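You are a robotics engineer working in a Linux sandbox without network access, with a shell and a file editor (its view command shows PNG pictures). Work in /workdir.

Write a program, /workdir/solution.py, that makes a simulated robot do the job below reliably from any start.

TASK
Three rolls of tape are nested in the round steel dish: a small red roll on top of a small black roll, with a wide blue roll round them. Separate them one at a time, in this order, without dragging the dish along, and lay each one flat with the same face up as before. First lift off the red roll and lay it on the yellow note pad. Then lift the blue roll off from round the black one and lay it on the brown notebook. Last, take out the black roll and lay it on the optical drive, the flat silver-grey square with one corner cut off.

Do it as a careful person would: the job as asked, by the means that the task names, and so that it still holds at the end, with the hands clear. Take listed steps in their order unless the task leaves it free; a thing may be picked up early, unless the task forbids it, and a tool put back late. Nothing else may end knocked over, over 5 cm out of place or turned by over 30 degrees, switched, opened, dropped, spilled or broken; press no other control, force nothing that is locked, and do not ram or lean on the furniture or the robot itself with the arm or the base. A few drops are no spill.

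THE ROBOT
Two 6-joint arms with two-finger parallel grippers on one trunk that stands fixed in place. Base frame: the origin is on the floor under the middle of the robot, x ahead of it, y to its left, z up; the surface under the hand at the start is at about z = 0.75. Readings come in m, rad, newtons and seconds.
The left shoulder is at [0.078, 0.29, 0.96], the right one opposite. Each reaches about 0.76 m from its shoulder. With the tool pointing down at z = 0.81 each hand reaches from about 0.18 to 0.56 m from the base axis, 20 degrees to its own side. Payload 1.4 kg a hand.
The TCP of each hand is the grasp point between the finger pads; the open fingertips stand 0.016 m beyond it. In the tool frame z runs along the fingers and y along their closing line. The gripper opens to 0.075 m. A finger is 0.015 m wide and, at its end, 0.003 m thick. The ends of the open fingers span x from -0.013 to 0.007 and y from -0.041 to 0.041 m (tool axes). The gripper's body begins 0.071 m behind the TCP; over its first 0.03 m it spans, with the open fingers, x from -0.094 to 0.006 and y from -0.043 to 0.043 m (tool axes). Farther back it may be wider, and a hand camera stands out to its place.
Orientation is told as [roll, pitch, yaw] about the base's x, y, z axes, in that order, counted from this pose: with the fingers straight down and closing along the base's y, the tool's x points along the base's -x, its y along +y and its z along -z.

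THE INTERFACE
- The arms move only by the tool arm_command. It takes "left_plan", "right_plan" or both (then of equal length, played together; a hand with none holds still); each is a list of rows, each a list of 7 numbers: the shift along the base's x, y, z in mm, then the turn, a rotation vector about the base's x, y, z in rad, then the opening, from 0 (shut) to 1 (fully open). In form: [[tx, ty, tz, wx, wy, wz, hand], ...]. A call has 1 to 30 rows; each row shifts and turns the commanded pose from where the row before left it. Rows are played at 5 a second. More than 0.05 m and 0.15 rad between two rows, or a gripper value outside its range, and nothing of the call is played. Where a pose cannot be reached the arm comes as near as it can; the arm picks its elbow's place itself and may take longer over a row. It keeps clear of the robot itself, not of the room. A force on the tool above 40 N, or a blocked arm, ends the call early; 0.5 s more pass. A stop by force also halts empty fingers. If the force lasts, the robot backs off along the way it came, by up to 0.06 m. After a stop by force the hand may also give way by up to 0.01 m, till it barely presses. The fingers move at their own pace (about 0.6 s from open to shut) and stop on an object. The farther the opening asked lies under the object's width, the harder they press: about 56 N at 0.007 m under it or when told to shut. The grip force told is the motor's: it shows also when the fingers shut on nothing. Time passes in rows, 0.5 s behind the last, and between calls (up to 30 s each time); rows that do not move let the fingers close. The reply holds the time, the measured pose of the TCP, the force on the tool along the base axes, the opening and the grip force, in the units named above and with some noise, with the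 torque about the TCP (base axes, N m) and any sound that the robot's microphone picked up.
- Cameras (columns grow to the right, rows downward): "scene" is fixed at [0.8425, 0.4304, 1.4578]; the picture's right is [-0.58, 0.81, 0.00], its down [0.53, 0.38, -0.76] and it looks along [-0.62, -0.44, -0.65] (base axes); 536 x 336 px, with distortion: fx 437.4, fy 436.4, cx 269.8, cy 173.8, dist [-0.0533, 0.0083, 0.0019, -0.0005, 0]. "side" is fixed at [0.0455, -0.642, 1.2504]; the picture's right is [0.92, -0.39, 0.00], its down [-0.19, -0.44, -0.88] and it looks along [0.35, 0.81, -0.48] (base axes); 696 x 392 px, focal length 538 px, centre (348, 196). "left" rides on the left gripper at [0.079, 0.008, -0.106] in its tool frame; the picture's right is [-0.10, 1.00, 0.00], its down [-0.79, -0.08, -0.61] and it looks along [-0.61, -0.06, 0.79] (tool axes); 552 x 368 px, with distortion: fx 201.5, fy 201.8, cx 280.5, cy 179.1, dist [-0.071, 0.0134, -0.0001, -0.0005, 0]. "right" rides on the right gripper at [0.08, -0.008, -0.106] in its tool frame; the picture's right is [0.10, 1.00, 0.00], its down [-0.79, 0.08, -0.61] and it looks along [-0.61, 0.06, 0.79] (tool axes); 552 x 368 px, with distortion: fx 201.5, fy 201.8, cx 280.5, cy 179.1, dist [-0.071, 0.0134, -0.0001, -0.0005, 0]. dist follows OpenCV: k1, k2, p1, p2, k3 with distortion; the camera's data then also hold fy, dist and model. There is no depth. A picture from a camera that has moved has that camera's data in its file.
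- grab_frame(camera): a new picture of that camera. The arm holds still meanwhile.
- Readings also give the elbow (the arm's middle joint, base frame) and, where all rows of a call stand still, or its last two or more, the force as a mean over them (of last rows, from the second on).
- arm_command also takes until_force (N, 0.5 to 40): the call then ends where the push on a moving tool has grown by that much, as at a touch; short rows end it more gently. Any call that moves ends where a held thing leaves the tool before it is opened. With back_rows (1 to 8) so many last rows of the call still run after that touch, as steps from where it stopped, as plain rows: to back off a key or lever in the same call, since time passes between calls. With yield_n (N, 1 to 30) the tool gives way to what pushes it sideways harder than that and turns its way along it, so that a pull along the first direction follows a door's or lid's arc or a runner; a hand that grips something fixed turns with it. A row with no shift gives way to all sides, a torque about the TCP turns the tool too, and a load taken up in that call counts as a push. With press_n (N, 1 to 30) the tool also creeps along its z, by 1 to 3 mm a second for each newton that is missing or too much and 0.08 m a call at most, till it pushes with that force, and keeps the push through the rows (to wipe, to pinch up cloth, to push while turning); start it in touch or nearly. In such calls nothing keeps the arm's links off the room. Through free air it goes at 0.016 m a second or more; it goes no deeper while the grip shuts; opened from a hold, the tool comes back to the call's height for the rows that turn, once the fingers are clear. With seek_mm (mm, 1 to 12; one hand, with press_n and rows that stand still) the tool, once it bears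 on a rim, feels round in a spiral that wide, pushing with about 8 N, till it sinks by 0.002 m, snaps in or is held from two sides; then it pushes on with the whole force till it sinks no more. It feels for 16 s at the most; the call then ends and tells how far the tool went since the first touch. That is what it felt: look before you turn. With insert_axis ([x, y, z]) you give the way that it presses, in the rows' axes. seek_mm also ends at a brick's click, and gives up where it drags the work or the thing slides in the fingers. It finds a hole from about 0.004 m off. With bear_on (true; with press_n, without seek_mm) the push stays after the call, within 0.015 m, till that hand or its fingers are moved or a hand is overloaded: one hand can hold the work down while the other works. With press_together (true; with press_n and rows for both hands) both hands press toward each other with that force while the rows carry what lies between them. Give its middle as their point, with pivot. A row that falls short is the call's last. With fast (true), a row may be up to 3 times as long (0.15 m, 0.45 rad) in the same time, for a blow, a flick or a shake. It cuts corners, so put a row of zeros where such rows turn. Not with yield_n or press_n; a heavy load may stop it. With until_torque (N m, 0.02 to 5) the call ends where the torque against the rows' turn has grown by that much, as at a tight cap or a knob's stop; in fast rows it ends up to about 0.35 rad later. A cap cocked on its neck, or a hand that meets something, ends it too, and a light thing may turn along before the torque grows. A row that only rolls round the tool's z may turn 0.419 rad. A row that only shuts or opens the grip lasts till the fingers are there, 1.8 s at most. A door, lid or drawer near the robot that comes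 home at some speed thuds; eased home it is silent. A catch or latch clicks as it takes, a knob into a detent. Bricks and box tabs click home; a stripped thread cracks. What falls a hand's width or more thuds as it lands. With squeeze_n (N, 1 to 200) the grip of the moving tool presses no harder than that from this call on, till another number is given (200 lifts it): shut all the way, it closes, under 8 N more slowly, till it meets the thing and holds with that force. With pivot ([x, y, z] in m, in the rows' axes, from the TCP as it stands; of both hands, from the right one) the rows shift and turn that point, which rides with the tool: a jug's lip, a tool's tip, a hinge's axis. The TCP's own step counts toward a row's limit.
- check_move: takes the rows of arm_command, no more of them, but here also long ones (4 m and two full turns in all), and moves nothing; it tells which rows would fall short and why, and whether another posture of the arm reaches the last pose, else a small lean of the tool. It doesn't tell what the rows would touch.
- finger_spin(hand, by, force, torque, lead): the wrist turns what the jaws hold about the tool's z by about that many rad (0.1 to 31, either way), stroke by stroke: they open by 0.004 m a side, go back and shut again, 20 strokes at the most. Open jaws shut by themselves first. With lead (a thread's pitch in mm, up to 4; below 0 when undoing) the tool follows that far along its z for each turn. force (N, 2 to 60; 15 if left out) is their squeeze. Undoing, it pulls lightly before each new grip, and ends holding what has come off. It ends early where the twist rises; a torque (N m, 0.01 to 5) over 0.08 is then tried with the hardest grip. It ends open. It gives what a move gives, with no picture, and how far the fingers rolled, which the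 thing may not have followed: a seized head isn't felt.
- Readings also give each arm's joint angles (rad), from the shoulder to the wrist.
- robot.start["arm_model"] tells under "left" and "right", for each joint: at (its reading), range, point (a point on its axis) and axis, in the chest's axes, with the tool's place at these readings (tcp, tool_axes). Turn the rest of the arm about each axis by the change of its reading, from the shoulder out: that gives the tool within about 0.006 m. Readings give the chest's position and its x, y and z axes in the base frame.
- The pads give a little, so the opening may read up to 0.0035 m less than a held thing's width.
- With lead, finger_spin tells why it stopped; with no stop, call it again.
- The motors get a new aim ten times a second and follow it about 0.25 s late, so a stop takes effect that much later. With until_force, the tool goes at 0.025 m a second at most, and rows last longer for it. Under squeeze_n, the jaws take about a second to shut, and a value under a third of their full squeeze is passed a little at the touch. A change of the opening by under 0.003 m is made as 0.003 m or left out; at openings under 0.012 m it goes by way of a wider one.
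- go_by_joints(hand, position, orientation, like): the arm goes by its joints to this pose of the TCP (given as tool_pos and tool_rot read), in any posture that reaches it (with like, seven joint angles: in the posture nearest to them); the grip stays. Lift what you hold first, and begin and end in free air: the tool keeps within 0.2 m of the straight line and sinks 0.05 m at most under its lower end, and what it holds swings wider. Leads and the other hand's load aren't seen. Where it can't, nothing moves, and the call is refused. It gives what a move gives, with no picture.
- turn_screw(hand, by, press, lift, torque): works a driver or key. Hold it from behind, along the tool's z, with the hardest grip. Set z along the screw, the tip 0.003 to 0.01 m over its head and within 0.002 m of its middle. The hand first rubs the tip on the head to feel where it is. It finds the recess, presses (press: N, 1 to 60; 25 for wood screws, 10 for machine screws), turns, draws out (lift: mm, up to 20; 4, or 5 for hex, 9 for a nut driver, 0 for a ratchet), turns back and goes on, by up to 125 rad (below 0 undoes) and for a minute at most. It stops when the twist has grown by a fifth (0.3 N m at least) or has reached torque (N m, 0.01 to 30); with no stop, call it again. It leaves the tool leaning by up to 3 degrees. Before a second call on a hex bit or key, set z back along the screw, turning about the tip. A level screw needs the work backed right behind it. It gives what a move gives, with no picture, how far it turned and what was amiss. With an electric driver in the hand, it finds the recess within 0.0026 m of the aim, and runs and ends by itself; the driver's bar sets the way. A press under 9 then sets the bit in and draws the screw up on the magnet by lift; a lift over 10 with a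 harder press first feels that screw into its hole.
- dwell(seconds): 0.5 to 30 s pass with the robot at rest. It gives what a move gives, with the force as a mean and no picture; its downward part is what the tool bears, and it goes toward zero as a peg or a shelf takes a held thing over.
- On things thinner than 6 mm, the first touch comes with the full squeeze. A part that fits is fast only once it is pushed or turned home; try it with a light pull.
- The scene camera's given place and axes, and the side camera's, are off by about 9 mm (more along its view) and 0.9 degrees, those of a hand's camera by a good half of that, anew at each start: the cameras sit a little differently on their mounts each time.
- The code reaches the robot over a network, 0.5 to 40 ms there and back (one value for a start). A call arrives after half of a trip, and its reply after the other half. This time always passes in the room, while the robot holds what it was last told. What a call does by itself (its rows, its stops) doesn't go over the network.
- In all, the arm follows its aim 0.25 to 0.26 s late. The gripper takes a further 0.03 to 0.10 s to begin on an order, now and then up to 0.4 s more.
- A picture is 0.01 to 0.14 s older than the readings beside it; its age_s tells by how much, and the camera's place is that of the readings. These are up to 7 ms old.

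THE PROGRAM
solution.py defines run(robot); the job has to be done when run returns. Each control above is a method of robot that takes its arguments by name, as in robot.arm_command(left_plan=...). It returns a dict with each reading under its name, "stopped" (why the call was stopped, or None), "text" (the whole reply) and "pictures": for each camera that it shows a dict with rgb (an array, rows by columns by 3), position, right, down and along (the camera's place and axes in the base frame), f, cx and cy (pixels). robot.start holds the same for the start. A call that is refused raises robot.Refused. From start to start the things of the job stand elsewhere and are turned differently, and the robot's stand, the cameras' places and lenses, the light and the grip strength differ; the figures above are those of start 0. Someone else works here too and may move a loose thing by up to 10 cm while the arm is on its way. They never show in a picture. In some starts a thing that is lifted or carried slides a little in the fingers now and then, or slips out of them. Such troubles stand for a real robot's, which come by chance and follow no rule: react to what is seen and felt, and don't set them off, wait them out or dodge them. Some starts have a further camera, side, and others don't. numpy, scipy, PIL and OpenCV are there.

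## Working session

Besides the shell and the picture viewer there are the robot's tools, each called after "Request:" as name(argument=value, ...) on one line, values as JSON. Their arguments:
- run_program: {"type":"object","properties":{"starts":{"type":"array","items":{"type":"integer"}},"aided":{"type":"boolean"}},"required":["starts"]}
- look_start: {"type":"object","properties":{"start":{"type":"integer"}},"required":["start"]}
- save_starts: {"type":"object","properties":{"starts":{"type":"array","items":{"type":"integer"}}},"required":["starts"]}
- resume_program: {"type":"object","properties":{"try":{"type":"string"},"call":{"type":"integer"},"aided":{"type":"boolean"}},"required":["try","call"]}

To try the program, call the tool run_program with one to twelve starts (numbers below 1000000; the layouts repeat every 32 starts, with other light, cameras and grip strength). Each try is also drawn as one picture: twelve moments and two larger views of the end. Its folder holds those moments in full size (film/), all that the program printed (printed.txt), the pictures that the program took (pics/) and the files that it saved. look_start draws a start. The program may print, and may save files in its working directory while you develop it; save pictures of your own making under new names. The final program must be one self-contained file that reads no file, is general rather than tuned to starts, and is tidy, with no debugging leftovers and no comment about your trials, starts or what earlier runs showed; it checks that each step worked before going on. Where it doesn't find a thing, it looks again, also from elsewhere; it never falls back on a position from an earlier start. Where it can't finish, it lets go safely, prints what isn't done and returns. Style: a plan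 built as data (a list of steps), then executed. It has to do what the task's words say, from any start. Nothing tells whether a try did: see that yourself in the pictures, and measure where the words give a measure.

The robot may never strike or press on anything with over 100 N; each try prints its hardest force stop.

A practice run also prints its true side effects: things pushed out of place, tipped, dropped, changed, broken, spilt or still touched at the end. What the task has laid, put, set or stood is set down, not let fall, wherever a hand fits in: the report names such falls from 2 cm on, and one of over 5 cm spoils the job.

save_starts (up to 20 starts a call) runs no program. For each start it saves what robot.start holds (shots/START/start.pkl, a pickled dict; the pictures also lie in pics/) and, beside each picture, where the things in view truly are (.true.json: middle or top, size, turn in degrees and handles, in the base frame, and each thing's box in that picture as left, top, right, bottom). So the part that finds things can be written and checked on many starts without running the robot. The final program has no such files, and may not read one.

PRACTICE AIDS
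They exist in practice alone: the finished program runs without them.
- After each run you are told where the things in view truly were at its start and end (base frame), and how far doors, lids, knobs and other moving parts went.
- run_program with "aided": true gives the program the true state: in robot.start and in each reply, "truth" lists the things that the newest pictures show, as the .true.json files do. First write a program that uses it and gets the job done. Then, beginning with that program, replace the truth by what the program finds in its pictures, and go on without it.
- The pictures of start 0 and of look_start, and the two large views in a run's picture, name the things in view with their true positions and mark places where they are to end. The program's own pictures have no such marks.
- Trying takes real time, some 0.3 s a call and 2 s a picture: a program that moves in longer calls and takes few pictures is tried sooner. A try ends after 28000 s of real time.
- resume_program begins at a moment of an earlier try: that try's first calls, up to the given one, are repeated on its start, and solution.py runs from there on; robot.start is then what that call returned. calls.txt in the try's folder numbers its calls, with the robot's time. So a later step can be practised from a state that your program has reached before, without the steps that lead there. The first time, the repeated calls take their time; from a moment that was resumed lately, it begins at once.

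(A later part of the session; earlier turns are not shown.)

```bash
cd /workdir && cat src/h_job.py; cat src/z_dev.py
```

```text
# ---------------------------------------------------------------- the job

NEARBY = np.array([[0, 0, 0], [-0.08, 0, 0], [0, 0.1, 0], [0, -0.1, 0], [0.08, 0, 0]])
EMPTY_WIDTH = 0.004


class Job:
    """The hands, what is known of the things, and the roll being carried: its grip and its pose in the tool frame."""

    def __init__(self, robot):
        self.robot, self.world = robot, World()
        self.hands = [Hand(robot, name) for name in ("left", "right")]
        self.hand = self.grip = self.held = self.overview = None
        self.dropped, self.failures, self.times_lost = False, [], dict.fromkeys(TOP_DOWN, 0)

    # Getting about

    def park(self, hand, heading_degrees=120):
        side = np.sign(hand.linkage.foot[1])
        hand.rise_to(LOOK_LEVEL - 0.01, pace=0.03)
        hand.move(tool_pose([0.13, side * 0.57, TABLE + 0.21], side * np.radians(heading_degrees), 0), pace=0.045)

    def use(self, hand):
        """Work with this hand, or with none, and have the other out of the way."""
        if self.hand not in (None, hand):
            self.park(self.hand)
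        self.hand = hand

    def regain(self):
        """Feel whether a roll is in the hand, and rise clear of the things."""
        if self.hand is None:
            return
        self.hand.pause()
        if self.grip and self.hand.width < EMPTY_WIDTH:
            self.let_go(dropped=True)
        if self.grip:
            self.lift()
        else:
            self.hand.rise_to(min(self.hand.tool[2, 3] + 0.025, LOOK_LEVEL - 0.04), pace=0.01)
            self.hand.rise_to(LOOK_LEVEL - 0.04, pace=0.025)
            self.hand.opening = FULL_OPENING

    # Looking

    def held_pose(self):
        return self.hand.tool @ self.held

    def look(self):
        """A picture from the hand; a carried roll is measured in it and marked as being in the way."""
        view = self.hand.look()
        if self.grip:
            self.measure_held(view)
            view.cover(carry(self.held_pose(), self.grip.roll.corners))
        return view

    def measure_held(self, view):
        roll, tool = self.grip.roll, self.hand.tool
        matches = convincing([match_from(view, roll, self.held_pose(), NEARLY_KNOWN)], 0.3, 0.65, -1)
        if not matches:
            slides = [pose([along, 0, out] + PINCH, turn([0, twist, 0])) @ pose(-PINCH) for along, out, twist
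                      in product((-0.008, 0, 0.008), (-0.003, 0.004, 0.011), (-0.4, -0.2, 0, 0.2, 0.4))]
            matches = convincing([match_from(view, roll, tool @ slide @ self.held, NEARLY_KNOWN) for slide in slides], 0.3, 0.5, -1)
        match = best_of(matches)
        show(view, roll, match)
        if match is None:
            self.hand.pause()
        if self.hand.width < EMPTY_WIDTH:
            raise Setback(f"the {roll.name} has slipped out")
        if match:
            normal = match.pose[:3, 2]
            forward = unit(np.cross(tool[:3, 1], normal))
            self.held = inverse(tool) @ pose(match.pose[:3, 3], np.c_[forward, np.cross(normal, forward), normal])
        note("held", inverse(self.held)[:3, 3] * 1000, np.degrees(np.arcsin(inverse(self.held)[[0, 2], [2, 1]])), self.hand.width)

    def follow(self, thing, needed=True):
        """See again a thing that the hand is closing in on; one that only hides from close by is trusted in the end."""
        if not self.world.track(self.hand, self.look(), thing) and needed and self.times_lost[thing] < 3:
            self.times_lost[thing] += 1
            raise Setback(f"the {thing.name} is not where it was")

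    def inspect(self, thing, place, side, elsewhere=False):
        """Go where the place shows well and look for the thing there; return all that was found."""
        hand = self.hand
        view = hand.last_view()
        if self.grip:
            view.cover(carry(self.held_pose(), self.grip.roll.corners))
            stance = pose((CARRY_LEVEL + self.grip.roll.height) * UP) @ inverse(self.held)
            hand.move(choose_viewpoint(hand, view, stance, place, 0.85 * thing.radius, side), pace=0.025)
        else:
            stance = tool_pose(LOOK_LEVEL * UP, 0, LOOK_LEAN)
            hand.move(choose_viewpoint(hand, view, stance, place, 0.08, side, elsewhere), pace=0.045)
        return self.world.search(hand, self.look(), thing, place)

    def fixed_views(self):
        self.use(None)
        for camera in ("scene", "side"):
            if camera in self.robot.start["pictures"]:
                yield View(self.robot.grab_frame(camera=camera)["pictures"][camera])

    def places_for(self, thing):
        """Where to look for a thing, and from which side: round its last place, where a fixed camera shows it,
        then all over the table. A roll that does not show at once may have fallen and lean on something."""
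        world = self.world
        for index, offset in enumerate(NEARBY if thing in world.poses else ()):
            if index and thing in world.loose:
                yield world.centre(thing), unit(offset)
            yield world.centre(thing) + offset, UP
            self.hand.doubt = FIRST_DOUBT
            if index and isinstance(thing, Roll):
                world.loose.setdefault(thing, [])
        if not self.grip:
            if any(world.scan(view, thing) for view in self.fixed_views()):
                yield from product(world.centre(thing) + NEARBY, [UP])
            for y, x in product(np.linspace(-0.5, 0.5, 5), (0.36, 0.58)):
                yield np.array([x, y, world.level(thing)]), UP

    def locate(self, thing, hand=None):
        """Find a thing with a hand's camera; return all that showed with it, or nothing."""
        world = self.world
        for place, side in self.places_for(thing):
            if not self.grip:
                self.use(hand or min(self.hands, key=lambda other: abs(place[1] - other.linkage.foot[1]) - 0.3 * (other is self.hand)))
            if thing in world.loose:
                world.loose[thing] = []
            found = self.inspect(thing, place, side)
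            if thing not in found and world.loose.get(thing):
                found = self.inspect(thing, world.centre(thing), world.poses[thing][:3, 2], elsewhere=True)
            if thing in found:
                return found
        if not self.grip:
            raise Setback(f"the {thing.name} is nowhere to be seen")
        return set()

    # Handling

    def pick(self, roll, support):
        world = self.world
        grip = choose_grip(world, self.hands, roll, support, self.failures)
        if grip.hand is not self.hand:
            self.locate(roll, grip.hand)
            grip = choose_grip(world, [grip.hand], roll, support, self.failures)
        self.line_up(grip)
        self.failures.append(grip.tool_at(world.poses[roll]))
        self.reach_down(grip)
        self.close(grip)
        self.failures.clear()
        self.look()
        self.lift()

    def line_up(self, grip):
        """Bring the fingertips just over their places at the roll."""
        def over(height):
            return grip.tool_at(self.world.poses[grip.roll], grip.depth + height)

        hand, tolerance = self.hand, 0.0007 if grip.side else 0.0015
        hand.opening = grip.opening
        hand.move(hand.drawn_in(shifted(over(0.025), 0.035 * UP)), pace=0.04)
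        hand.move(over(0.025), pace=0.02)
        self.follow(grip.roll)
        for attempt in range(6):
            hand.settle(over(0.005), tolerance, pace=0.01)
            self.follow(grip.roll)
            miss = carry(inverse(over(0.005)), hand.tool[:3, 3])
            note("miss", miss * 1000)
            if np.all(np.abs(miss) < (1 + attempt / 5) * np.array([0.002, tolerance, 0.0025])):
                return
        raise Setback(f"the fingers do not line up with the {grip.roll.name}")

    def reach_down(self, grip):
        """Slide the fingers down beside the roll, and see that nothing holds them up."""
        def check(height):
            miss = carry(inverse(grip.tool_at(self.world.poses[grip.roll], height)), self.hand.tool[:3, 3])
            note("down", miss * 1000)
            if np.linalg.norm(miss) > 0.008:
                raise Setback(f"the fingers do not get down beside the {grip.roll.name}")

        self.hand.move(grip.tool_at(self.world.poses[grip.roll], 0.003), pace=0.006)
        check(0.003)
        self.hand.settle(grip.tool_at(self.world.poses[grip.roll]), 0.002, pace=0.004)
        self.follow(grip.roll, needed=False)
        check(0.0)

    def close(self, grip):
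        hand = self.hand
        self.grip, self.held = grip, inverse(hand.tool) @ self.world.poses.pop(grip.roll)
        self.world.loose.pop(grip.roll, None)
        hand.set_opening(0.0)
        hand.pause()
        note("shut", hand.width)
        if abs(hand.width - grip.width) > 0.005:
            self.let_go(dropped=True)
            hand.set_opening(grip.opening)
            raise Setback(f"the fingers did not shut on the {grip.roll.name} as they should")

    def lift(self):
        lowest = carry(self.held_pose(), self.grip.roll.corners)[:, 2].min()
        self.hand.rise_to(self.hand.tool[2, 3] + CARRY_LEVEL - lowest, pace=0.008)

    def let_go(self, dropped):
        """Note that the roll is out of the hand: lying where it was held, or loose somewhere near."""
        self.world.poses[self.grip.roll] = self.held_pose()
        if dropped:
            self.world.loose[self.grip.roll] = []
        self.grip, self.held, self.dropped = None, None, dropped

    def lay(self, support):
        """Lay the held roll on the support; where that cannot be done with this grip, lay it aside."""
        world, roll = self.world, self.grip.roll
        found = self.locate(support)
        seat, cost = seat_on(world, self.grip, inverse(self.held), support, 0.004)
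        if not found or not np.isfinite(cost):
            self.lay_aside(world.centre(support))
            return
        offset = shifted(seat, -world.centre(support))
        note("seat", offset[:3, 3] * 1000, cost)
        self.lower(lambda: shifted(offset, world.centre(support)), support)
        world.poses[roll] = lying(np.r_[world.centre(roll)[:2], world.level(support) + roll.height])

    def lay_aside(self, near):
        roll = self.grip.roll
        seat = seat_aside(self.world, self.grip, inverse(self.held), self.overview, near)
        note("aside", seat[:3, 3].round(3).tolist())
        self.lower(lambda: seat, None)
        self.world.poses[roll] = seat

    def lower(self, seat, support):
        """Bring the held roll down in stages, looking after each, then press it lightly on its seat and open."""
        def goal(height):
            return shifted(seat(), height * UP) @ inverse(self.held)

        def watch(needed):
            return self.follow(support, needed) if support else self.look()

        hand, grip = self.hand, self.grip
        hand.move(hand.drawn_in(goal(CARRY_LEVEL + grip.roll.height - seat()[2, 3])), pace=0.025)
        watch(needed=True)
        for height in (0.022, 0.007):
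            hand.settle(goal(height), 0.002, pace=0.012)
            watch(needed=height > 0.01)
        hand.move(goal(-0.003), pace=0.004)
        watch(needed=False)
        miss = (self.held_pose() - seat())[:3, 3]
        note("touch", miss * 1000)
        if np.hypot(*miss[:2]) > 0.009 or miss[2] > 0.006:
            raise Setback(f"the {grip.roll.name} did not come down on its place")
        self.let_go(dropped=False)
        hand.set_opening(grip.release_opening)

    # The steps of the plan; each tells whether its aim is seen to be met

    def prepare(self):
        for hand in self.hands:
            for heading_degrees in (120, 90, 150):
                self.park(hand, heading_degrees)
                if hand.calibrate():
                    break
        return True

    def survey(self):
        world, wanted = self.world, (RED, BLUE, PAD, NOTEBOOK, DRIVE)
        for view in self.fixed_views():
            self.overview = self.overview or view
            if all([thing in world.poses or world.scan(view, thing) for thing in wanted]):
                break
        for thing in wanted:
            if thing not in world.poses:
                self.locate(thing)
        for thing in (BLACK, DISH):
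            world.poses[thing] = lying(np.r_[world.centre(BLUE)[:2], FIRST_LEVELS[thing]])
        return True

    def transfer(self, roll, support):
        """A roll that fell is taken up again wherever it lies, so that it ends up set down."""
        def laid():
            return not self.dropped and self.world.lies_on(roll, support)

        if not self.grip:
            if not self.dropped and not laid():
                self.locate(support)
            if support not in self.locate(roll) and laid():
                self.locate(support)
            note("on", roll.name, (inverse(self.world.poses[support]) @ self.world.poses[roll])[:3, 3] * 1000)
            if laid():
                return True
            self.pick(roll, support)
        self.lay(support)
        return False

    def withdraw(self):
        if self.grip:
            self.lay_aside(self.held_pose()[:3, 3])
            return False
        self.use(None)
        return True


# ---------------------------------------------------------------- the plan

@dataclass(frozen=True)
class Step:
    aim: str
    action: object
    things: tuple = ()


PLAN = [
    Step("clear the view and check the hand cameras", Job.prepare),
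    Step("find the rolls and their places", Job.survey),
    Step("lay the red roll on the yellow note pad", Job.transfer, (RED, PAD)),
    Step("lay the blue roll on the brown notebook", Job.transfer, (BLUE, NOTEBOOK)),
    Step("lay the black roll on the optical drive", Job.transfer, (BLACK, DRIVE)),
    Step("see that the blue roll still lies on the notebook", Job.transfer, (BLUE, NOTEBOOK)),
    Step("see that the red roll still lies on the note pad", Job.transfer, (RED, PAD)),
]
LAST_STEP = Step("let go and draw the hands clear", Job.withdraw)
ATTEMPTS = 10


def carry_out(job, step):
    for _ in range(ATTEMPTS):
        try:
            job.regain()
            if step.action(job, *step.things):
                return True
        except Setback as setback:
            print(f"Setback in '{step.aim}': {setback}")
            note("SETBACK", setback)
    return False


def run(robot):
    job, undone = Job(robot), list(PLAN)
    while undone and carry_out(job, undone[0]):
        undone.pop(0)
    if not carry_out(job, LAST_STEP):
        undone.append(LAST_STEP)
    for step in undone:
        print(f"Not done: {step.aim}")


# ---- development only
import pickle as _pickle, os as _os, traceback as _tb
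np.set_printoptions(precision=2, suppress=True, linewidth=170)
_LOG = []; _N = [0]; _NOTES = open('notes.txt', 'w') if __name__ != 'replay' else None
def note(*a):
    print(_N[0], *[('%.4g' % x if isinstance(x, float) else x) for x in a], file=_NOTES, flush=True)
def show(view, thing, match):
    note('  see', thing.name, None if match is None else np.array([match.seen, match.agreement, match.colours]))
    if __name__ == 'replay' and not _os.environ.get('SHOW'): return
    _os.makedirs('ov', exist_ok=True)
    im = cv2.resize((view.rgb[..., ::-1] * (0.75 + 0.25 * view.free[..., None])).astype(np.uint8), None, fx=1.5, fy=1.5)
    if match is not None:
        for p in view.project(carry(match.pose, thing.outline.points)):
            cv2.circle(im, tuple(np.round((p + .5) * 1.5 - .5).astype(int).tolist()), 0, (0, 255, 0), -1)
    cv2.imwrite('ov/%03d_%s.jpg' % (_N[0], thing.name.split()[0]), im, [1, 92])
_TRUTH = {}
_NAMES = {'yellow note pad': 'sticky notes', 'brown notebook': 'brown notebook', 'optical drive': 'optical drive', 'blue roll': 'masking tape', 'red roll': 'insulating tape', 'black roll': 'insulating tape', 'steel dish': 'dish'}
def report(hand, thing, frame):
    errs = [(frame[:3, 3] - t['centre'] - UP * thing.height / 2) * 1000 for t in _TRUTH.get('now', []) if _NAMES[thing.name] in t['name']]
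    note('    at', frame[:3, 3].round(3).tolist(), 'tilt %.0f' % np.degrees(np.arccos(min(1, frame[2, 2]))), 'err', min(errs, key=np.linalg.norm).round(1) if errs else None,
         hand.name[0], 'lift %.1f' % (hand.lift * 1000), 'skew', np.degrees(turn_vector(hand.skew))[:2], 'sd', (np.sqrt(np.diag(hand.doubt)) * [1000, 57.3, 57.3]).round(1), 'elbow %.2f' % hand.angles[2])
_DROPS = 0
class _Spy:
    _dropped = (); _raise = None; _last = None
    def _drop(s, k):
        key = next(iter(k)); rows = k[key]; hand = key[:-5]
        if rows[0][6] or not s._last or s._last[hand + '_width'] < 0.01: return
        import sys; f = sys._getframe()
        while f and not isinstance(f.f_locals.get('self'), Job): f = f.f_back
        job = f.f_locals['self']; way = np.cumsum(np.hypot(*np.array(rows)[:, :2].T))
        if not job.grip or job.grip.roll in s._dropped or way[-1] < 30: return
        rng = np.random.default_rng(int(abs(s.start['left_tool_pos'][0]) * 1e4) + len(s._dropped) + 7 * _DROPS)
        s._dropped += (job.grip.roll,)
        at = int(np.searchsorted(way, rng.uniform(0.0, min(way[-1], 130))))
        if _DROPS >= 100:
            pts = job.held_pose()[:2, 3] + np.cumsum(np.array(rows)[:, :2], 0) / 1000
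            at = int(np.argmax(np.linalg.norm(pts - job.world.centre(DISH)[:2], axis=1) > rng.uniform(0.045, 0.085)))
        g = min(1.0, (s._last[hand + '_width'] + 0.014) / 0.075)
        rest = np.array(rows[at:])[:, :6]
        k[key] = rows[:at] + [[0] * 6 + [0]] * 2 + [[0] * 6 + [g]] * 4 + [[0] * 6 + [0]] * 5
        h = job.hand; aim = h.aim
        for r in rows[:at]: aim = nudged(aim, np.r_[np.array(r[:3]) / 1000, r[3:6]])
        note('DEV DROP', job.grip.roll.name, at); s._raise = (h, aim)
    def __init__(s, robot): s._r = robot; s.start = robot.start; s.Refused = robot.Refused; _LOG.append(('start', {}, robot.start))
    def __getattr__(s, name):
        def call(**k):
            if name == 'arm_command' and _DROPS > 0: s._drop(k)
            r = getattr(s._r, name)(**k); _N[0] += 1; _LOG.append((name, k, r))
            if 'left_width' in r: s._last = r
            if 'truth' in r and name == 'grab_frame': _TRUTH['now'] = r['truth']['things'] if isinstance(r['truth'], dict) else r['truth']
            odd = [l[:170] for l in r['text'].split('\n') if name != 'grab_frame' and not l.startswith(('left_', 'right_', 'clock', 'chest')) and 'joints allow' not in l]
            if r.get('stopped') or odd: note('   !!', r.get('clock'), odd or r['stopped'])
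            if getattr(s, '_raise', None):
                h, aim = s._raise; s._raise = None; h.take_readings(r); h.aim = aim; raise Setback('dev drop')
            return r
        return call
def _mover():
    rng = None; count = {}
    def wrap(name, pick):
        old = getattr(Job, name)
        def new(job, *a, **k):
            nonlocal rng
            rng = rng or np.random.default_rng(int(abs(job.robot.start['left_tool_pos'][0]) * 1e4) - _DROPS)
            thing = pick(job, *a)
            if thing and (name, thing) not in count:
                count[name, thing] = 1
                if rng.random() < 0.4:
                    w = job.world; a0 = rng.uniform(0, 6.28); d = rng.uniform(0.04, 0.1) * np.array([np.cos(a0), np.sin(a0), 0]); base = w.poses[thing]
                    spin = turn(UP * rng.uniform(-0.5, 0.5))
                    for o in list(w.poses):
                        if apart(w.poses[o], base) < 0.03: w.poses[o] = pose(w.centre(o) + d, spin @ w.poses[o][:3, :3])
                    note('DEV MOVE', name, thing.name, d * 1000)
            return old(job, *a, **k)
        setattr(Job, name, new)
    wrap('locate', lambda job, thing, *a: thing if thing in job.world.poses else None)
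    wrap('line_up', lambda job, grip: grip.roll)
    wrap('lower', lambda job, seat, support: support)
if _DROPS < 0: _mover()
_run = run
def run(robot):
    try: _run(_Spy(robot))
    except Exception: note(_tb.format_exc()); raise
    finally:
        if __name__ != 'replay':
            for _, _, r in _LOG:
                for p in r.get('pictures', {}).values(): p['rgb'] = cv2.imencode('.png', p['rgb'])[1]
            _pickle.dump(_LOG, open('log.pkl', 'wb'))
```

```bash
cd /workdir && (python3 -m pyflakes solution.py 2>&1 | head); awk 'length>120' solution.py | wc -l; awk 'length>130' solution.py | wc -l; grep -nE 'note\(|show\(|report\(|open\(|pickle|truth|import ' solution.py; python3 - <<'E'
import ast,re
src=open('solution.py').read()
t=ast.parse(src)
names=set()
for n in ast.walk(t):
    if isinstance(n,(ast.FunctionDef,ast.ClassDef)): names.add(n.name)
    if isinstance(n,ast.Name) and isinstance(n.ctx,ast.Store): names.add(n.id)
    if isinstance(n,ast.Attribute) and isinstance(n.ctx,ast.Store): names.add(n.attr)
    if isinstance(n,ast.arg): names.add(n.arg)
for n in sorted(names):
    if len(re.findall(r'\b'+n+r'\b',src))<2: print('once',n)
# unused locals
for f in ast.walk(t):
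    if isinstance(f,ast.FunctionDef):
        st={n.id for n in ast.walk(f) if isinstance(n,ast.Name) and isinstance(n.ctx,ast.Store)}|{a.arg for a in f.args.args}
        ld={n.id for n in ast.walk(f) if isinstance(n,ast.Name) and isinstance(n.ctx,ast.Load)}
        u=st-ld-{'_','self'}
        if u: print(f.name,u)
E
ls; ls tries 2>/dev/null | tail -5
```

```text
python3.13: No module named pyflakes
9
2
3:from copy import deepcopy
4:from dataclasses import dataclass, replace
5:from functools import cached_property, lru_cache
6:from itertools import product
8:import cv2
9:import numpy as np
10:from scipy import ndimage
11:from scipy.spatial.transform import Rotation
once run
outline_from {'camera'}
sight_flat {'view'}
sight_loose {'hand'}
__pycache__
an1.pkl
an1.py
build.sh
cam.py
cols.py
dbg.py
ed.py
fing.pkl
fing1.py
fing2.py
fing_fit.pkl
kin.py
lg.py
lo.py
mont.py
ortho.py
pics
probe2.py
replay.py
runs
shots
sm.py
solution.py
src
src_v1
start0
t1.py
t_pad.py
t_plan.py
t_scene.py
t_wb.py
t_wb2.py
tab.py
v
wb.pkl
```

Request:
run_program(starts=[1000,1033,1066,1099,1132,1165,1198,1231,1264,1297,1330,1363])

```text
start 1000: the program ran to its end; ended at 241 s after 169 calls; force stops 0; side effects: none; picture: runs/025_start1000/film.png
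truly, at the start (base frame, m): insulating tape middle [0.47, -0.04, 0.792], turned -90.0 degrees; sticky notes middle [0.407, -0.195, 0.755], turned 91.0 degrees; masking tape middle [0.47, -0.04, 0.776], turned -90.0 degrees; brown notebook middle [0.64, -0.04, 0.753], turned 0.0 degrees; insulating tape middle [0.47, -0.04, 0.773], turned -90.0 degrees; optical drive middle [0.481, 0.262, 0.756], turned -154.0 degrees; steel parts dish middle [0.47, -0.04, 0.771], turned -90.0 degrees; brown notebook cover middle [0.64, -0.04, 0.758], turned to -0.0 degrees (shut 0.0, open 180.0)
truly, at the end (base frame, m): insulating tape middle [0.408, -0.196, 0.769], turned -106.0 degrees; sticky notes middle [0.407, -0.195, 0.755], turned 91.0 degrees; masking tape middle [0.642, -0.04, 0.771], turned -59.0 degrees; brown notebook middle [0.64, -0.04, 0.753], turned 0.0 degrees; insulating tape middle [0.486, 0.261, 0.772], turned -57.0 degrees; optical drive middle [0.481, 0.262, 0.756], turned -154.0 degrees
truly, parts that move: brown notebook cover turns from 0 (shut) to 180 (open) degrees: -0 at the start, -0 to -0 on the way, -0 at the end; green notebook cover turns from 0 (shut) to 180 (open) degrees: -0 at the start, -0 to -0 on the way, -0 at the end; laptop lid turns from 0 (shut) to 130 (open) degrees: -0 at the start, -0 to -0 on the way, -0 at the end; battery lock slider slides from 0 (shut) to 6 (open) mm: 0 at the start, 0 to 0 on the way, 0 at the end
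Setback in 'lay the red roll on the yellow note pad': the right arm stopped: stopped in row 8 (right hand): the held thing left the tool; the commanded pose is now the measured one

start 1033: the program ran to its end; ended at 216 s after 153 calls; force stops 0; side effects: none; picture: runs/025_start1033/film.png
truly, at the start (base frame, m): insulating tape middle [0.45, -0.054, 0.792], turned -90.0 degrees; sticky notes middle [0.516, -0.244, 0.755], turned -99.0 degrees; masking tape middle [0.45, -0.054, 0.776], turned -90.0 degrees; brown notebook middle [0.642, -0.169, 0.753], turned 16.0 degrees; insulating tape middle [0.45, -0.054, 0.773], turned -90.0 degrees; optical drive middle [0.474, 0.16, 0.756], turned 20.0 degrees; steel parts dish middle [0.45, -0.054, 0.771], turned -90.0 degrees; brown notebook cover middle [0.642, -0.169, 0.758], turned to -0.0 degrees (shut 0.0, open 180.0)
truly, at the end (base frame, m): insulating tape middle [0.521, -0.245, 0.769], turned -116.0 degrees; sticky notes middle [0.516, -0.244, 0.755], turned -99.0 degrees; masking tape middle [0.643, -0.172, 0.771], turned -122.0 degrees; brown notebook middle [0.642, -0.169, 0.753], turned 16.0 degrees; insulating tape middle [0.475, 0.16, 0.772], turned -64.0 degrees; optical drive middle [0.474, 0.16, 0.756], turned 20.0 degrees
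truly, parts that move: brown notebook cover turns from 0 (shut) to 180 (open) degrees: -0 at the start, -0 to -0 on the way, -0 at the end; green notebook cover turns from 0 (shut) to 180 (open) degrees: -0 at the start, -0 to -0 on the way, -0 at the end; memory clip on the battery side slides from 0 (shut) to 4 (open) mm: 0 at the start, 0 to 0 on the way, 0 at the end

start 1066: the program ran to its end; ended at 200 s after 136 calls; force stops 0; side effects: none; picture: runs/025_start1066/film.png
truly, at the start (base frame, m): insulating tape middle [0.4, -0.004, 0.792], turned -90.0 degrees; sticky notes middle [0.515, -0.274, 0.755], turned 53.0 degrees; masking tape middle [0.4, -0.004, 0.776], turned -90.0 degrees; brown notebook middle [0.587, -0.045, 0.753], turned 91.0 degrees; insulating tape middle [0.4, -0.004, 0.773], turned -90.0 degrees; optical drive middle [0.381, 0.232, 0.756], turned -141.0 degrees; steel parts dish middle [0.4, -0.004, 0.771], turned -90.0 degrees; brown notebook cover middle [0.587, -0.045, 0.758], turned to -0.0 degrees (shut 0.0, open 180.0)
truly, at the end (base frame, m): insulating tape middle [0.519, -0.272, 0.769], turned -128.0 degrees; sticky notes middle [0.515, -0.274, 0.755], turned 53.0 degrees; masking tape middle [0.587, -0.044, 0.771], turned -105.0 degrees; brown notebook middle [0.587, -0.045, 0.753], turned 91.0 degrees; insulating tape middle [0.386, 0.23, 0.772], turned -59.0 degrees; optical drive middle [0.381, 0.232, 0.756], turned -141.0 degrees
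truly, parts that move: brown notebook cover turns from 0 (shut) to 180 (open) degrees: -0 at the start, -0 to -0 on the way, -0 at the end; green notebook cover turns from 0 (shut) to 180 (open) degrees: -0 at the start, -0 to -0 on the way, -0 at the end

start 1099: the program ran to its end; ended at 210 s after 145 calls; force stops 0; side effects: none; picture: runs/025_start1099/film.png
truly, at the start (base frame, m): insulating tape middle [0.4, -0.04, 0.792], turned -90.0 degrees; sticky notes middle [0.398, -0.305, 0.755], turned 18.0 degrees; masking tape middle [0.4, -0.04, 0.776], turned -90.0 degrees; brown notebook middle [0.585, -0.011, 0.753], turned 125.0 degrees; insulating tape middle [0.4, -0.04, 0.773], turned -90.0 degrees; optical drive middle [0.384, 0.239, 0.756], turned -79.0 degrees; steel parts dish middle [0.4, -0.04, 0.771], turned -90.0 degrees; brown notebook cover middle [0.585, -0.011, 0.758], turned to -0.0 degrees (shut 0.0, open 180.0)
truly, at the end (base frame, m): insulating tape middle [0.399, -0.305, 0.769], turned -132.0 degrees; sticky notes middle [0.398, -0.305, 0.755], turned 19.0 degrees; masking tape middle [0.586, -0.01, 0.771], turned -63.0 degrees; brown notebook middle [0.585, -0.011, 0.753], turned 125.0 degrees; insulating tape middle [0.387, 0.239, 0.772], turned -55.0 degrees; optical drive middle [0.384, 0.239, 0.756], turned -79.0 degrees
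truly, parts that move: brown notebook cover turns from 0 (shut) to 180 (open) degrees: -0 at the start, -0 to -0 on the way, -0 at the end; green notebook cover turns from 0 (shut) to 180 (open) degrees: -0 at the start, -0 to -0 on the way, -0 at the end; laptop lid turns from 0 (shut) to 130 (open) degrees: -0 at the start, -0 to -0 on the way, -0 at the end; battery lock slider slides from 0 (shut) to 6 (open) mm: 0 at the start, 0 to 0 on the way, 0 at the end

start 1132: the program ran to its end; ended at 233 s after 158 calls; force stops 0; side effects: none; picture: runs/025_start1132/film.png
truly, at the start (base frame, m): insulating tape middle [0.511, -0.09, 0.792], turned -90.0 degrees; sticky notes middle [0.483, -0.318, 0.755], turned 80.0 degrees; masking tape middle [0.511, -0.09, 0.776], turned -90.0 degrees; brown notebook middle [0.681, -0.09, 0.753], turned 0.0 degrees; insulating tape middle [0.511, -0.09, 0.773], turned -90.0 degrees; optical drive middle [0.643, 0.116, 0.756], turned 36.0 degrees; steel parts dish middle [0.511, -0.09, 0.771], turned -90.0 degrees
truly, at the end (base frame, m): insulating tape middle [0.484, -0.318, 0.769], turned -118.0 degrees; sticky notes middle [0.483, -0.318, 0.755], turned 80.0 degrees; masking tape middle [0.681, -0.09, 0.771], turned -87.0 degrees; brown notebook middle [0.681, -0.09, 0.753], turned 0.0 degrees; insulating tape middle [0.645, 0.118, 0.772], turned -68.0 degrees; optical drive middle [0.643, 0.116, 0.756], turned 36.0 degrees
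truly, parts that move: brown notebook cover turns from 0 (shut) to 180 (open) degrees: -0 at the start, -0 to -0 on the way, -0 at the end; green notebook cover turns from 0 (shut) to 180 (open) degrees: -0 at the start, -0 to -0 on the way, -0 at the end

start 1165: the program ran to its end; ended at 276 s after 204 calls; force stops 0; side effects: none; picture: runs/025_start1165/film.png
truly, at the start (base frame, m): insulating tape middle [0.45, -0.144, 0.792], turned -90.0 degrees; sticky notes middle [0.447, -0.376, 0.755], turned -123.0 degrees; masking tape middle [0.45, -0.144, 0.776], turned -90.0 degrees; brown notebook middle [0.649, -0.126, 0.753], turned -128.0 degrees; insulating tape middle [0.45, -0.144, 0.773], turned -90.0 degrees; optical drive middle [0.553, 0.148, 0.756], turned -63.0 degrees; steel parts dish middle [0.45, -0.144, 0.771], turned -90.0 degrees; brown notebook cover middle [0.649, -0.127, 0.758], turned to -0.0 degrees (shut 0.0, open 180.0)
truly, at the end (base frame, m): insulating tape middle [0.45, -0.377, 0.769], turned -119.0 degrees; sticky notes middle [0.447, -0.376, 0.755], turned -123.0 degrees; masking tape middle [0.648, -0.126, 0.771], turned -90.0 degrees; brown notebook middle [0.649, -0.126, 0.753], turned -128.0 degrees; insulating tape middle [0.557, 0.149, 0.772], turned -62.0 degrees; optical drive middle [0.553, 0.148, 0.756], turned -63.0 degrees
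truly, parts that move: brown notebook cover turns from 0 (shut) to 180 (open) degrees: -0 at the start, -0 to -0 on the way, -0 at the end; green notebook cover turns from 0 (shut) to 180 (open) degrees: -0 at the start, -0 to -0 on the way, -0 at the end; laptop lid turns from 0 (shut) to 130 (open) degrees: -0 at the start, -0 to -0 on the way, -0 at the end
Setback in 'lay the blue roll on the brown notebook': the right arm stopped: stopped in row 11 (right hand): the held thing left the tool; the commanded pose is now the measured one

start 1198: the program ran to its end; ended at 213 s after 154 calls; force stops 0; side effects: none; picture: runs/025_start1198/film.png
truly, at the start (base frame, m): insulating tape middle [0.4, -0.082, 0.792], turned -90.0 degrees; sticky notes middle [0.45, -0.226, 0.755], turned -49.0 degrees; masking tape middle [0.4, -0.082, 0.776], turned -90.0 degrees; brown notebook middle [0.595, -0.112, 0.753], turned 89.0 degrees; insulating tape middle [0.4, -0.082, 0.773], turned -90.0 degrees; optical drive middle [0.561, 0.086, 0.756], turned -4.0 degrees; steel parts dish middle [0.4, -0.082, 0.771], turned -90.0 degrees; brown notebook cover middle [0.595, -0.112, 0.758], turned to -0.0 degrees (shut 0.0, open 180.0); green notebook cover middle [0.739, -0.336, 0.757], turned to -0.0 degrees (shut 0.0, open 180.0); green notebook middle [0.739, -0.335, 0.753], turned -94.0 degrees
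truly, at the end (base frame, m): insulating tape middle [0.453, -0.226, 0.769], turned -112.0 degrees; sticky notes middle [0.45, -0.226, 0.755], turned -49.0 degrees; masking tape middle [0.592, -0.118, 0.771], turned -74.0 degrees; brown notebook middle [0.595, -0.112, 0.753], turned 89.0 degrees; insulating tape middle [0.562, 0.084, 0.772], turned -65.0 degrees; optical drive middle [0.561, 0.086, 0.756], turned -4.0 degrees
truly, parts that move: brown notebook cover turns from 0 (shut) to 180 (open) degrees: -0 at the start, -0 to -0 on the way, -0 at the end; green notebook cover turns from 0 (shut) to 180 (open) degrees: -0 at the start, -0 to -0 on the way, -0 at the end

start 1231: the program ran to its end; ended at 212 s after 154 calls; force stops 0; side effects: none; picture: runs/025_start1231/film.png
truly, at the start (base frame, m): insulating tape middle [0.4, -0.006, 0.792], turned -90.0 degrees; sticky notes middle [0.521, -0.221, 0.755], turned 97.0 degrees; masking tape middle [0.4, -0.006, 0.776], turned -90.0 degrees; brown notebook middle [0.581, -0.047, 0.753], turned -129.0 degrees; insulating tape middle [0.4, -0.006, 0.773], turned -90.0 degrees; optical drive middle [0.439, 0.218, 0.756], turned -95.0 degrees; steel parts dish middle [0.4, -0.006, 0.771], turned -90.0 degrees; brown notebook cover middle [0.581, -0.048, 0.758], turned to -0.0 degrees (shut 0.0, open 180.0)
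truly, at the end (base frame, m): insulating tape middle [0.522, -0.227, 0.769], turned -122.0 degrees; sticky notes middle [0.521, -0.221, 0.755], turned 97.0 degrees; masking tape middle [0.579, -0.047, 0.771], turned -76.0 degrees; brown notebook middle [0.581, -0.047, 0.753], turned -129.0 degrees; insulating tape middle [0.444, 0.216, 0.772], turned -60.0 degrees; optical drive middle [0.439, 0.218, 0.756], turned -95.0 degrees
truly, parts that move: brown notebook cover turns from 0 (shut) to 180 (open) degrees: -0 at the start, -0 to -0 on the way, -0 at the end; green notebook cover turns from 0 (shut) to 180 (open) degrees: -0 at the start, -0 to -0 on the way, -0 at the end; laptop lid turns from 0 (shut) to 130 (open) degrees: -0 at the start, -0 to -0 on the way, -0 at the end; battery lock slider slides from 0 (shut) to 6 (open) mm: 0 at the start, 0 to 0 on the way, 0 at the end

start 1264: the program ran to its end; ended at 220 s after 154 calls; force stops 0; side effects: none; picture: runs/025_start1264/film.png
truly, at the start (base frame, m): insulating tape middle [0.393, 0.01, 0.792], turned -90.0 degrees; sticky notes middle [0.52, -0.265, 0.755], turned 160.0 degrees; masking tape middle [0.393, 0.01, 0.776], turned -90.0 degrees; brown notebook middle [0.533, 0.003, 0.753], turned 179.0 degrees; insulating tape middle [0.393, 0.01, 0.773], turned -90.0 degrees; optical drive middle [0.527, 0.268, 0.756], turned 133.0 degrees; steel parts dish middle [0.393, 0.01, 0.771], turned -90.0 degrees; brown notebook cover middle [0.533, 0.003, 0.758], turned to -0.0 degrees (shut 0.0, open 180.0)
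truly, at the end (base frame, m): insulating tape middle [0.524, -0.263, 0.769], turned -132.0 degrees; sticky notes middle [0.52, -0.265, 0.755], turned 160.0 degrees; masking tape middle [0.536, -0.001, 0.771], turned -33.0 degrees; brown notebook middle [0.533, 0.003, 0.753], turned 179.0 degrees; insulating tape middle [0.53, 0.269, 0.772], turned -51.0 degrees; optical drive middle [0.527, 0.268, 0.756], turned 133.0 degrees
truly, parts that move: brown notebook cover turns from 0 (shut) to 180 (open) degrees: -0 at the start, -0 to -0 on the way, -0 at the end; green notebook cover turns from 0 (shut) to 180 (open) degrees: -0 at the start, -0 to -0 on the way, -0 at the end; laptop lid turns from 0 (shut) to 130 (open) degrees: -0 at the start, -0 to -0 on the way, -0 at the end; memory clip on the battery side slides from 0 (shut) to 4 (open) mm: 0 at the start, 0 to 0 on the way, 0 at the end; memory clip on the disk side slides from 0 (shut) to 4 (open) mm: 0 at the start, 0 to 0 on the way, 0 at the end

start 1297: the program ran to its end; ended at 193 s after 159 calls; force stops 0; side effects: none; picture: runs/025_start1297/film.png
truly, at the start (base frame, m): insulating tape middle [0.4, -0.262, 0.792], turned -90.0 degrees; sticky notes middle [0.463, -0.517, 0.755], turned -99.0 degrees; masking tape middle [0.4, -0.262, 0.776], turned -90.0 degrees; brown notebook middle [0.548, -0.282, 0.753], turned 5.0 degrees; insulating tape middle [0.4, -0.262, 0.773], turned -90.0 degrees; optical drive middle [0.539, -0.093, 0.756], turned -9.0 degrees; steel parts dish middle [0.4, -0.262, 0.771], turned -90.0 degrees; brown notebook cover middle [0.548, -0.282, 0.758], turned to -0.0 degrees (shut 0.0, open 180.0)
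truly, at the end (base frame, m): insulating tape middle [0.463, -0.518, 0.769], turned -125.0 degrees; sticky notes middle [0.463, -0.517, 0.755], turned -99.0 degrees; masking tape middle [0.546, -0.282, 0.771], turned -98.0 degrees; brown notebook middle [0.548, -0.282, 0.753], turned 5.0 degrees; insulating tape middle [0.541, -0.091, 0.772], turned -73.0 degrees; optical drive middle [0.539, -0.093, 0.756], turned -9.0 degrees
truly, parts that move: brown notebook cover turns from 0 (shut) to 180 (open) degrees: -0 at the start, -0 to -0 on the way, -0 at the end; green notebook cover turns from 0 (shut) to 180 (open) degrees: -0 at the start, -0 to -0 on the way, -0 at the end
Setback in 'lay the blue roll on the brown notebook': the right arm stopped: stopped in row 7 (right hand): the held thing left the tool; the commanded pose is now the measured one

start 1330: the program ran to its end; ended at 196 s after 146 calls; force stops 0; side effects: none; picture: runs/025_start1330/film.png
truly, at the start (base frame, m): insulating tape middle [0.45, -0.163, 0.792], turned -90.0 degrees; sticky notes middle [0.535, -0.358, 0.755], turned 136.0 degrees; masking tape middle [0.45, -0.163, 0.776], turned -90.0 degrees; brown notebook middle [0.64, -0.058, 0.753], turned 114.0 degrees; insulating tape middle [0.45, -0.163, 0.773], turned -90.0 degrees; optical drive middle [0.452, 0.02, 0.756], turned -163.0 degrees; steel parts dish middle [0.45, -0.163, 0.771], turned -90.0 degrees; brown notebook cover middle [0.64, -0.058, 0.758], turned to -0.0 degrees (shut 0.0, open 180.0)
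truly, at the end (base frame, m): insulating tape middle [0.538, -0.356, 0.769], turned -116.0 degrees; sticky notes middle [0.535, -0.358, 0.755], turned 136.0 degrees; masking tape middle [0.634, -0.06, 0.771], turned -56.0 degrees; brown notebook middle [0.64, -0.058, 0.753], turned 113.0 degrees; insulating tape middle [0.453, 0.023, 0.772], turned -71.0 degrees; optical drive middle [0.452, 0.02, 0.756], turned -163.0 degrees
truly, parts that move: brown notebook cover turns from 0 (shut) to 180 (open) degrees: -0 at the start, -0 to -0 on the way, -0 at the end; green notebook cover turns from 0 (shut) to 180 (open) degrees: -0 at the start, -0 to -0 on the way, -0 at the end

start 1363: the program ran to its end; ended at 225 s after 164 calls; force stops 0; side effects: none; picture: runs/025_start1363/film.png
truly, at the start (base frame, m): insulating tape middle [0.35, -0.121, 0.792], turned -90.0 degrees; sticky notes middle [0.356, -0.43, 0.755], turned 92.0 degrees; masking tape middle [0.35, -0.121, 0.776], turned -90.0 degrees; brown notebook middle [0.55, -0.086, 0.753], turned -97.0 degrees; insulating tape middle [0.35, -0.121, 0.773], turned -90.0 degrees; optical drive middle [0.534, 0.134, 0.756], turned 72.0 degrees; steel parts dish middle [0.35, -0.121, 0.771], turned -90.0 degrees; brown notebook cover middle [0.55, -0.087, 0.758], turned to -0.0 degrees (shut 0.0, open 180.0); green notebook cover middle [0.689, -0.336, 0.757], turned to -0.0 degrees (shut 0.0, open 180.0); green notebook middle [0.689, -0.335, 0.753], turned -94.0 degrees
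truly, at the end (base frame, m): insulating tape middle [0.356, -0.43, 0.769], turned -147.0 degrees; sticky notes middle [0.356, -0.43, 0.755], turned 92.0 degrees; masking tape middle [0.55, -0.082, 0.771], turned -86.0 degrees; brown notebook middle [0.55, -0.086, 0.753], turned -97.0 degrees; insulating tape middle [0.537, 0.136, 0.772], turned -53.0 degrees; optical drive middle [0.534, 0.134, 0.756], turned 72.0 degrees
truly, parts that move: brown notebook cover turns from 0 (shut) to 180 (open) degrees: -0 at the start, -0 to -0 on the way, -0 at the end; green notebook cover turns from 0 (shut) to 180 (open) degrees: -0 at the start, -0 to -0 on the way, -0 at the end
```

View /workdir/runs/025_start1000/film.png

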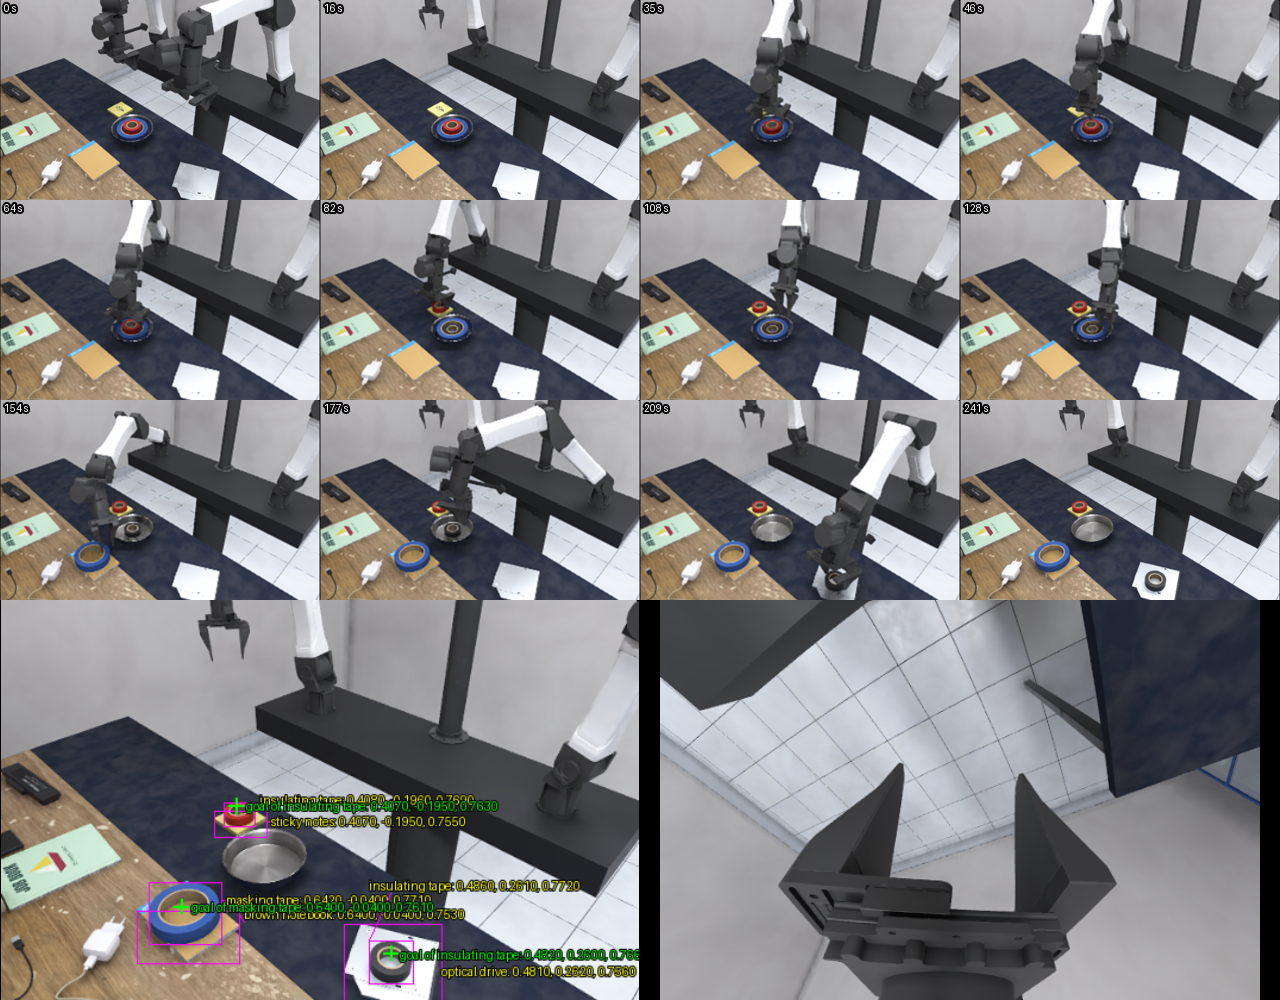

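View /workdir/runs/025_start1165/film.png

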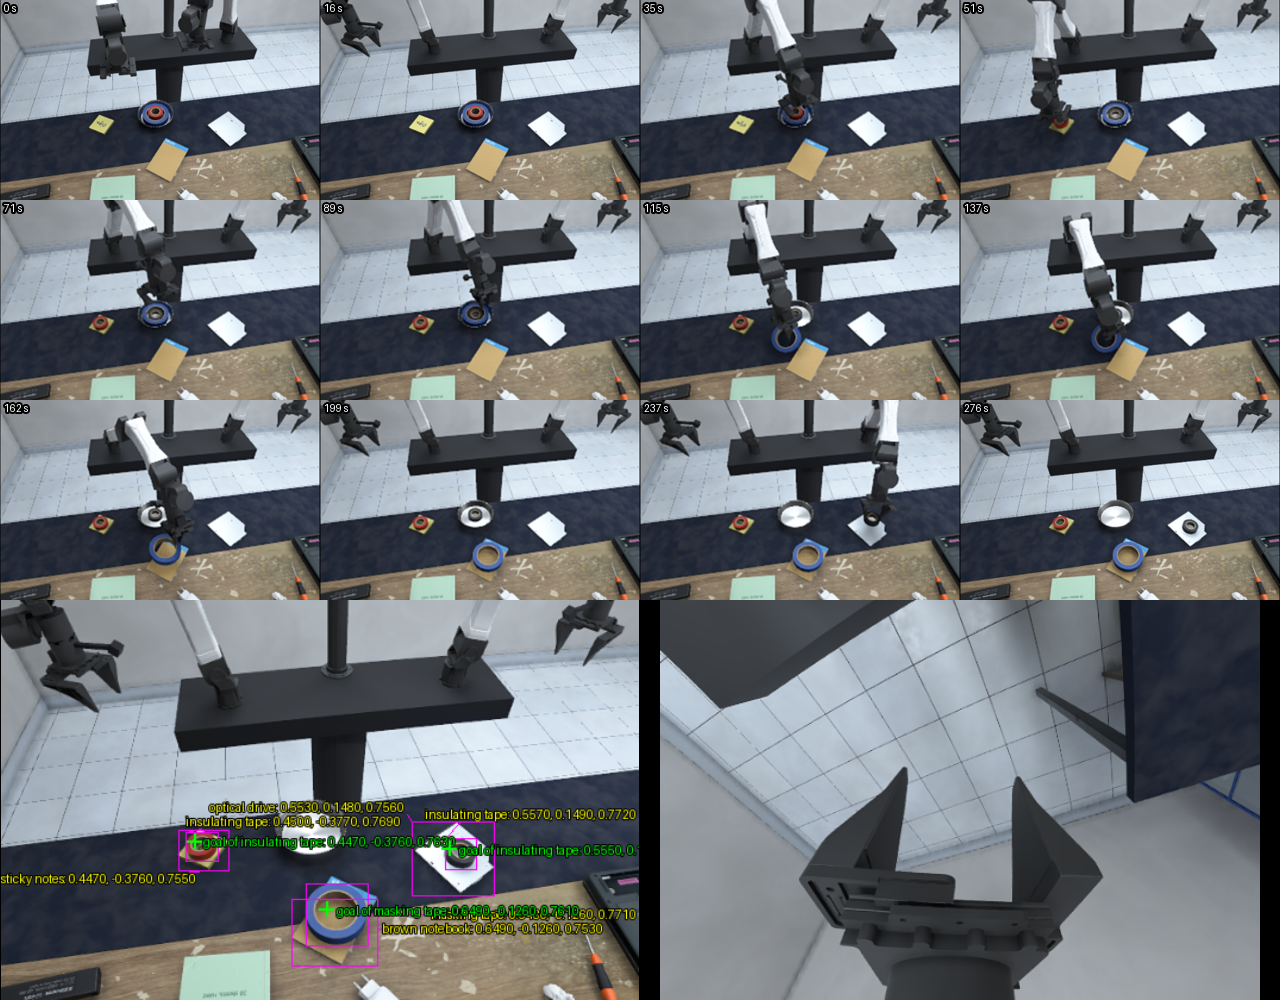

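View /workdir/runs/025_start1297/film.png

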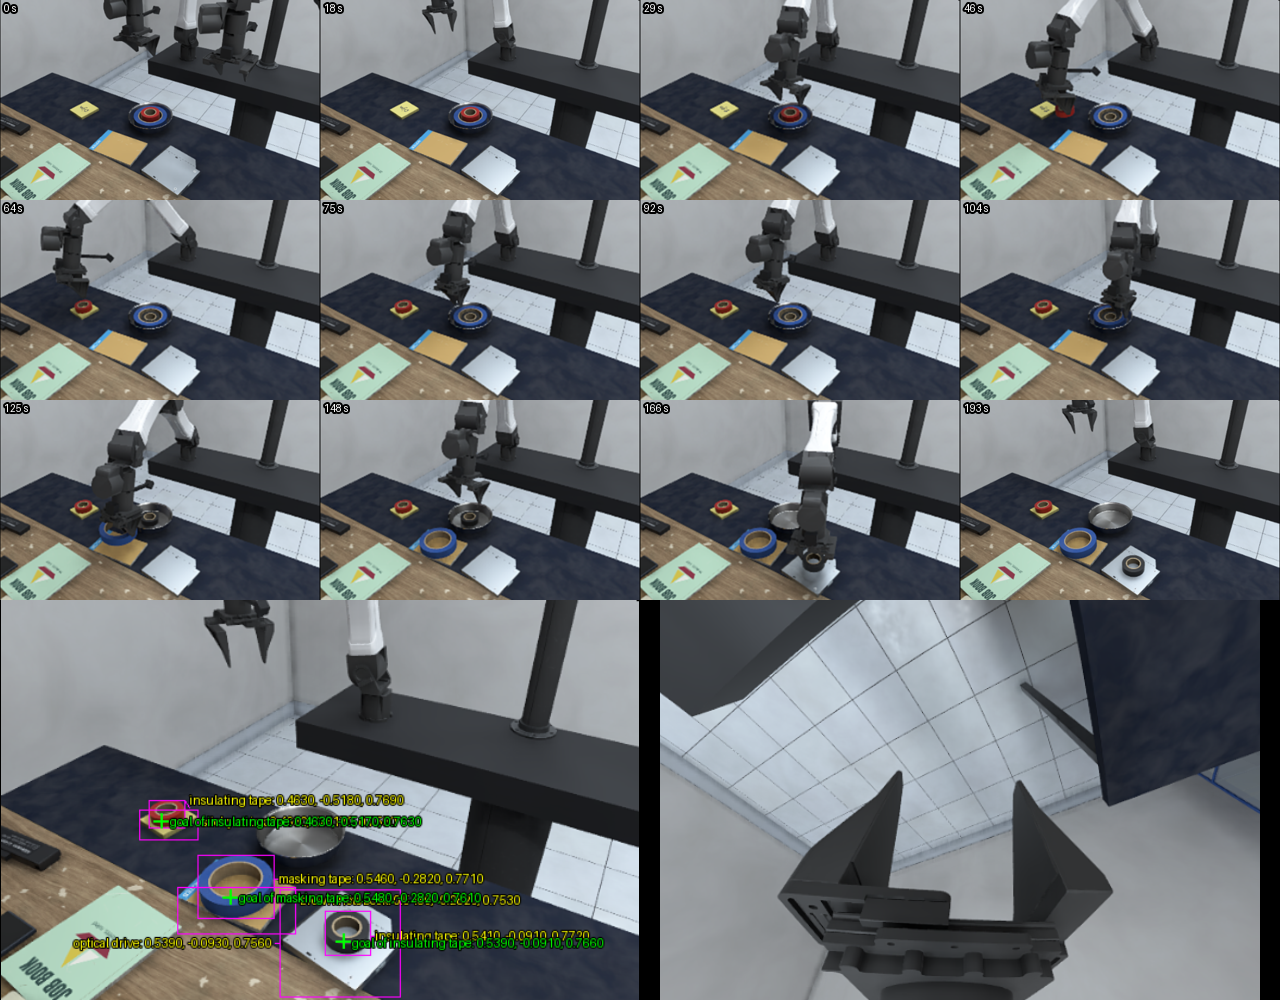

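```bash
cd /workdir && ls runs/025_start1000 && for s in 1000 1165 1297; do echo == $s; cat runs/025_start$s/printed.txt; grep -n -B6 -A4 -i 'left the tool\|stopped' runs/025_start$s/calls.txt | cut -c1-220 | head -30; done
```

```text
calls.txt
film
film.png
pics
printed.txt
solution.py
== 1000
Setback in 'lay the red roll on the yellow note pad': the right arm stopped: stopped in row 8 (right hand): the held thing left the tool; the commanded pose is now the measured one
== 1165
Setback in 'lay the blue roll on the brown notebook': the right arm stopped: stopped in row 11 (right hand): the held thing left the tool; the commanded pose is now the measured one
== 1297
Setback in 'lay the blue roll on the brown notebook': the right arm stopped: stopped in row 7 (right hand): the held thing left the tool; the commanded pose is now the measured one
```

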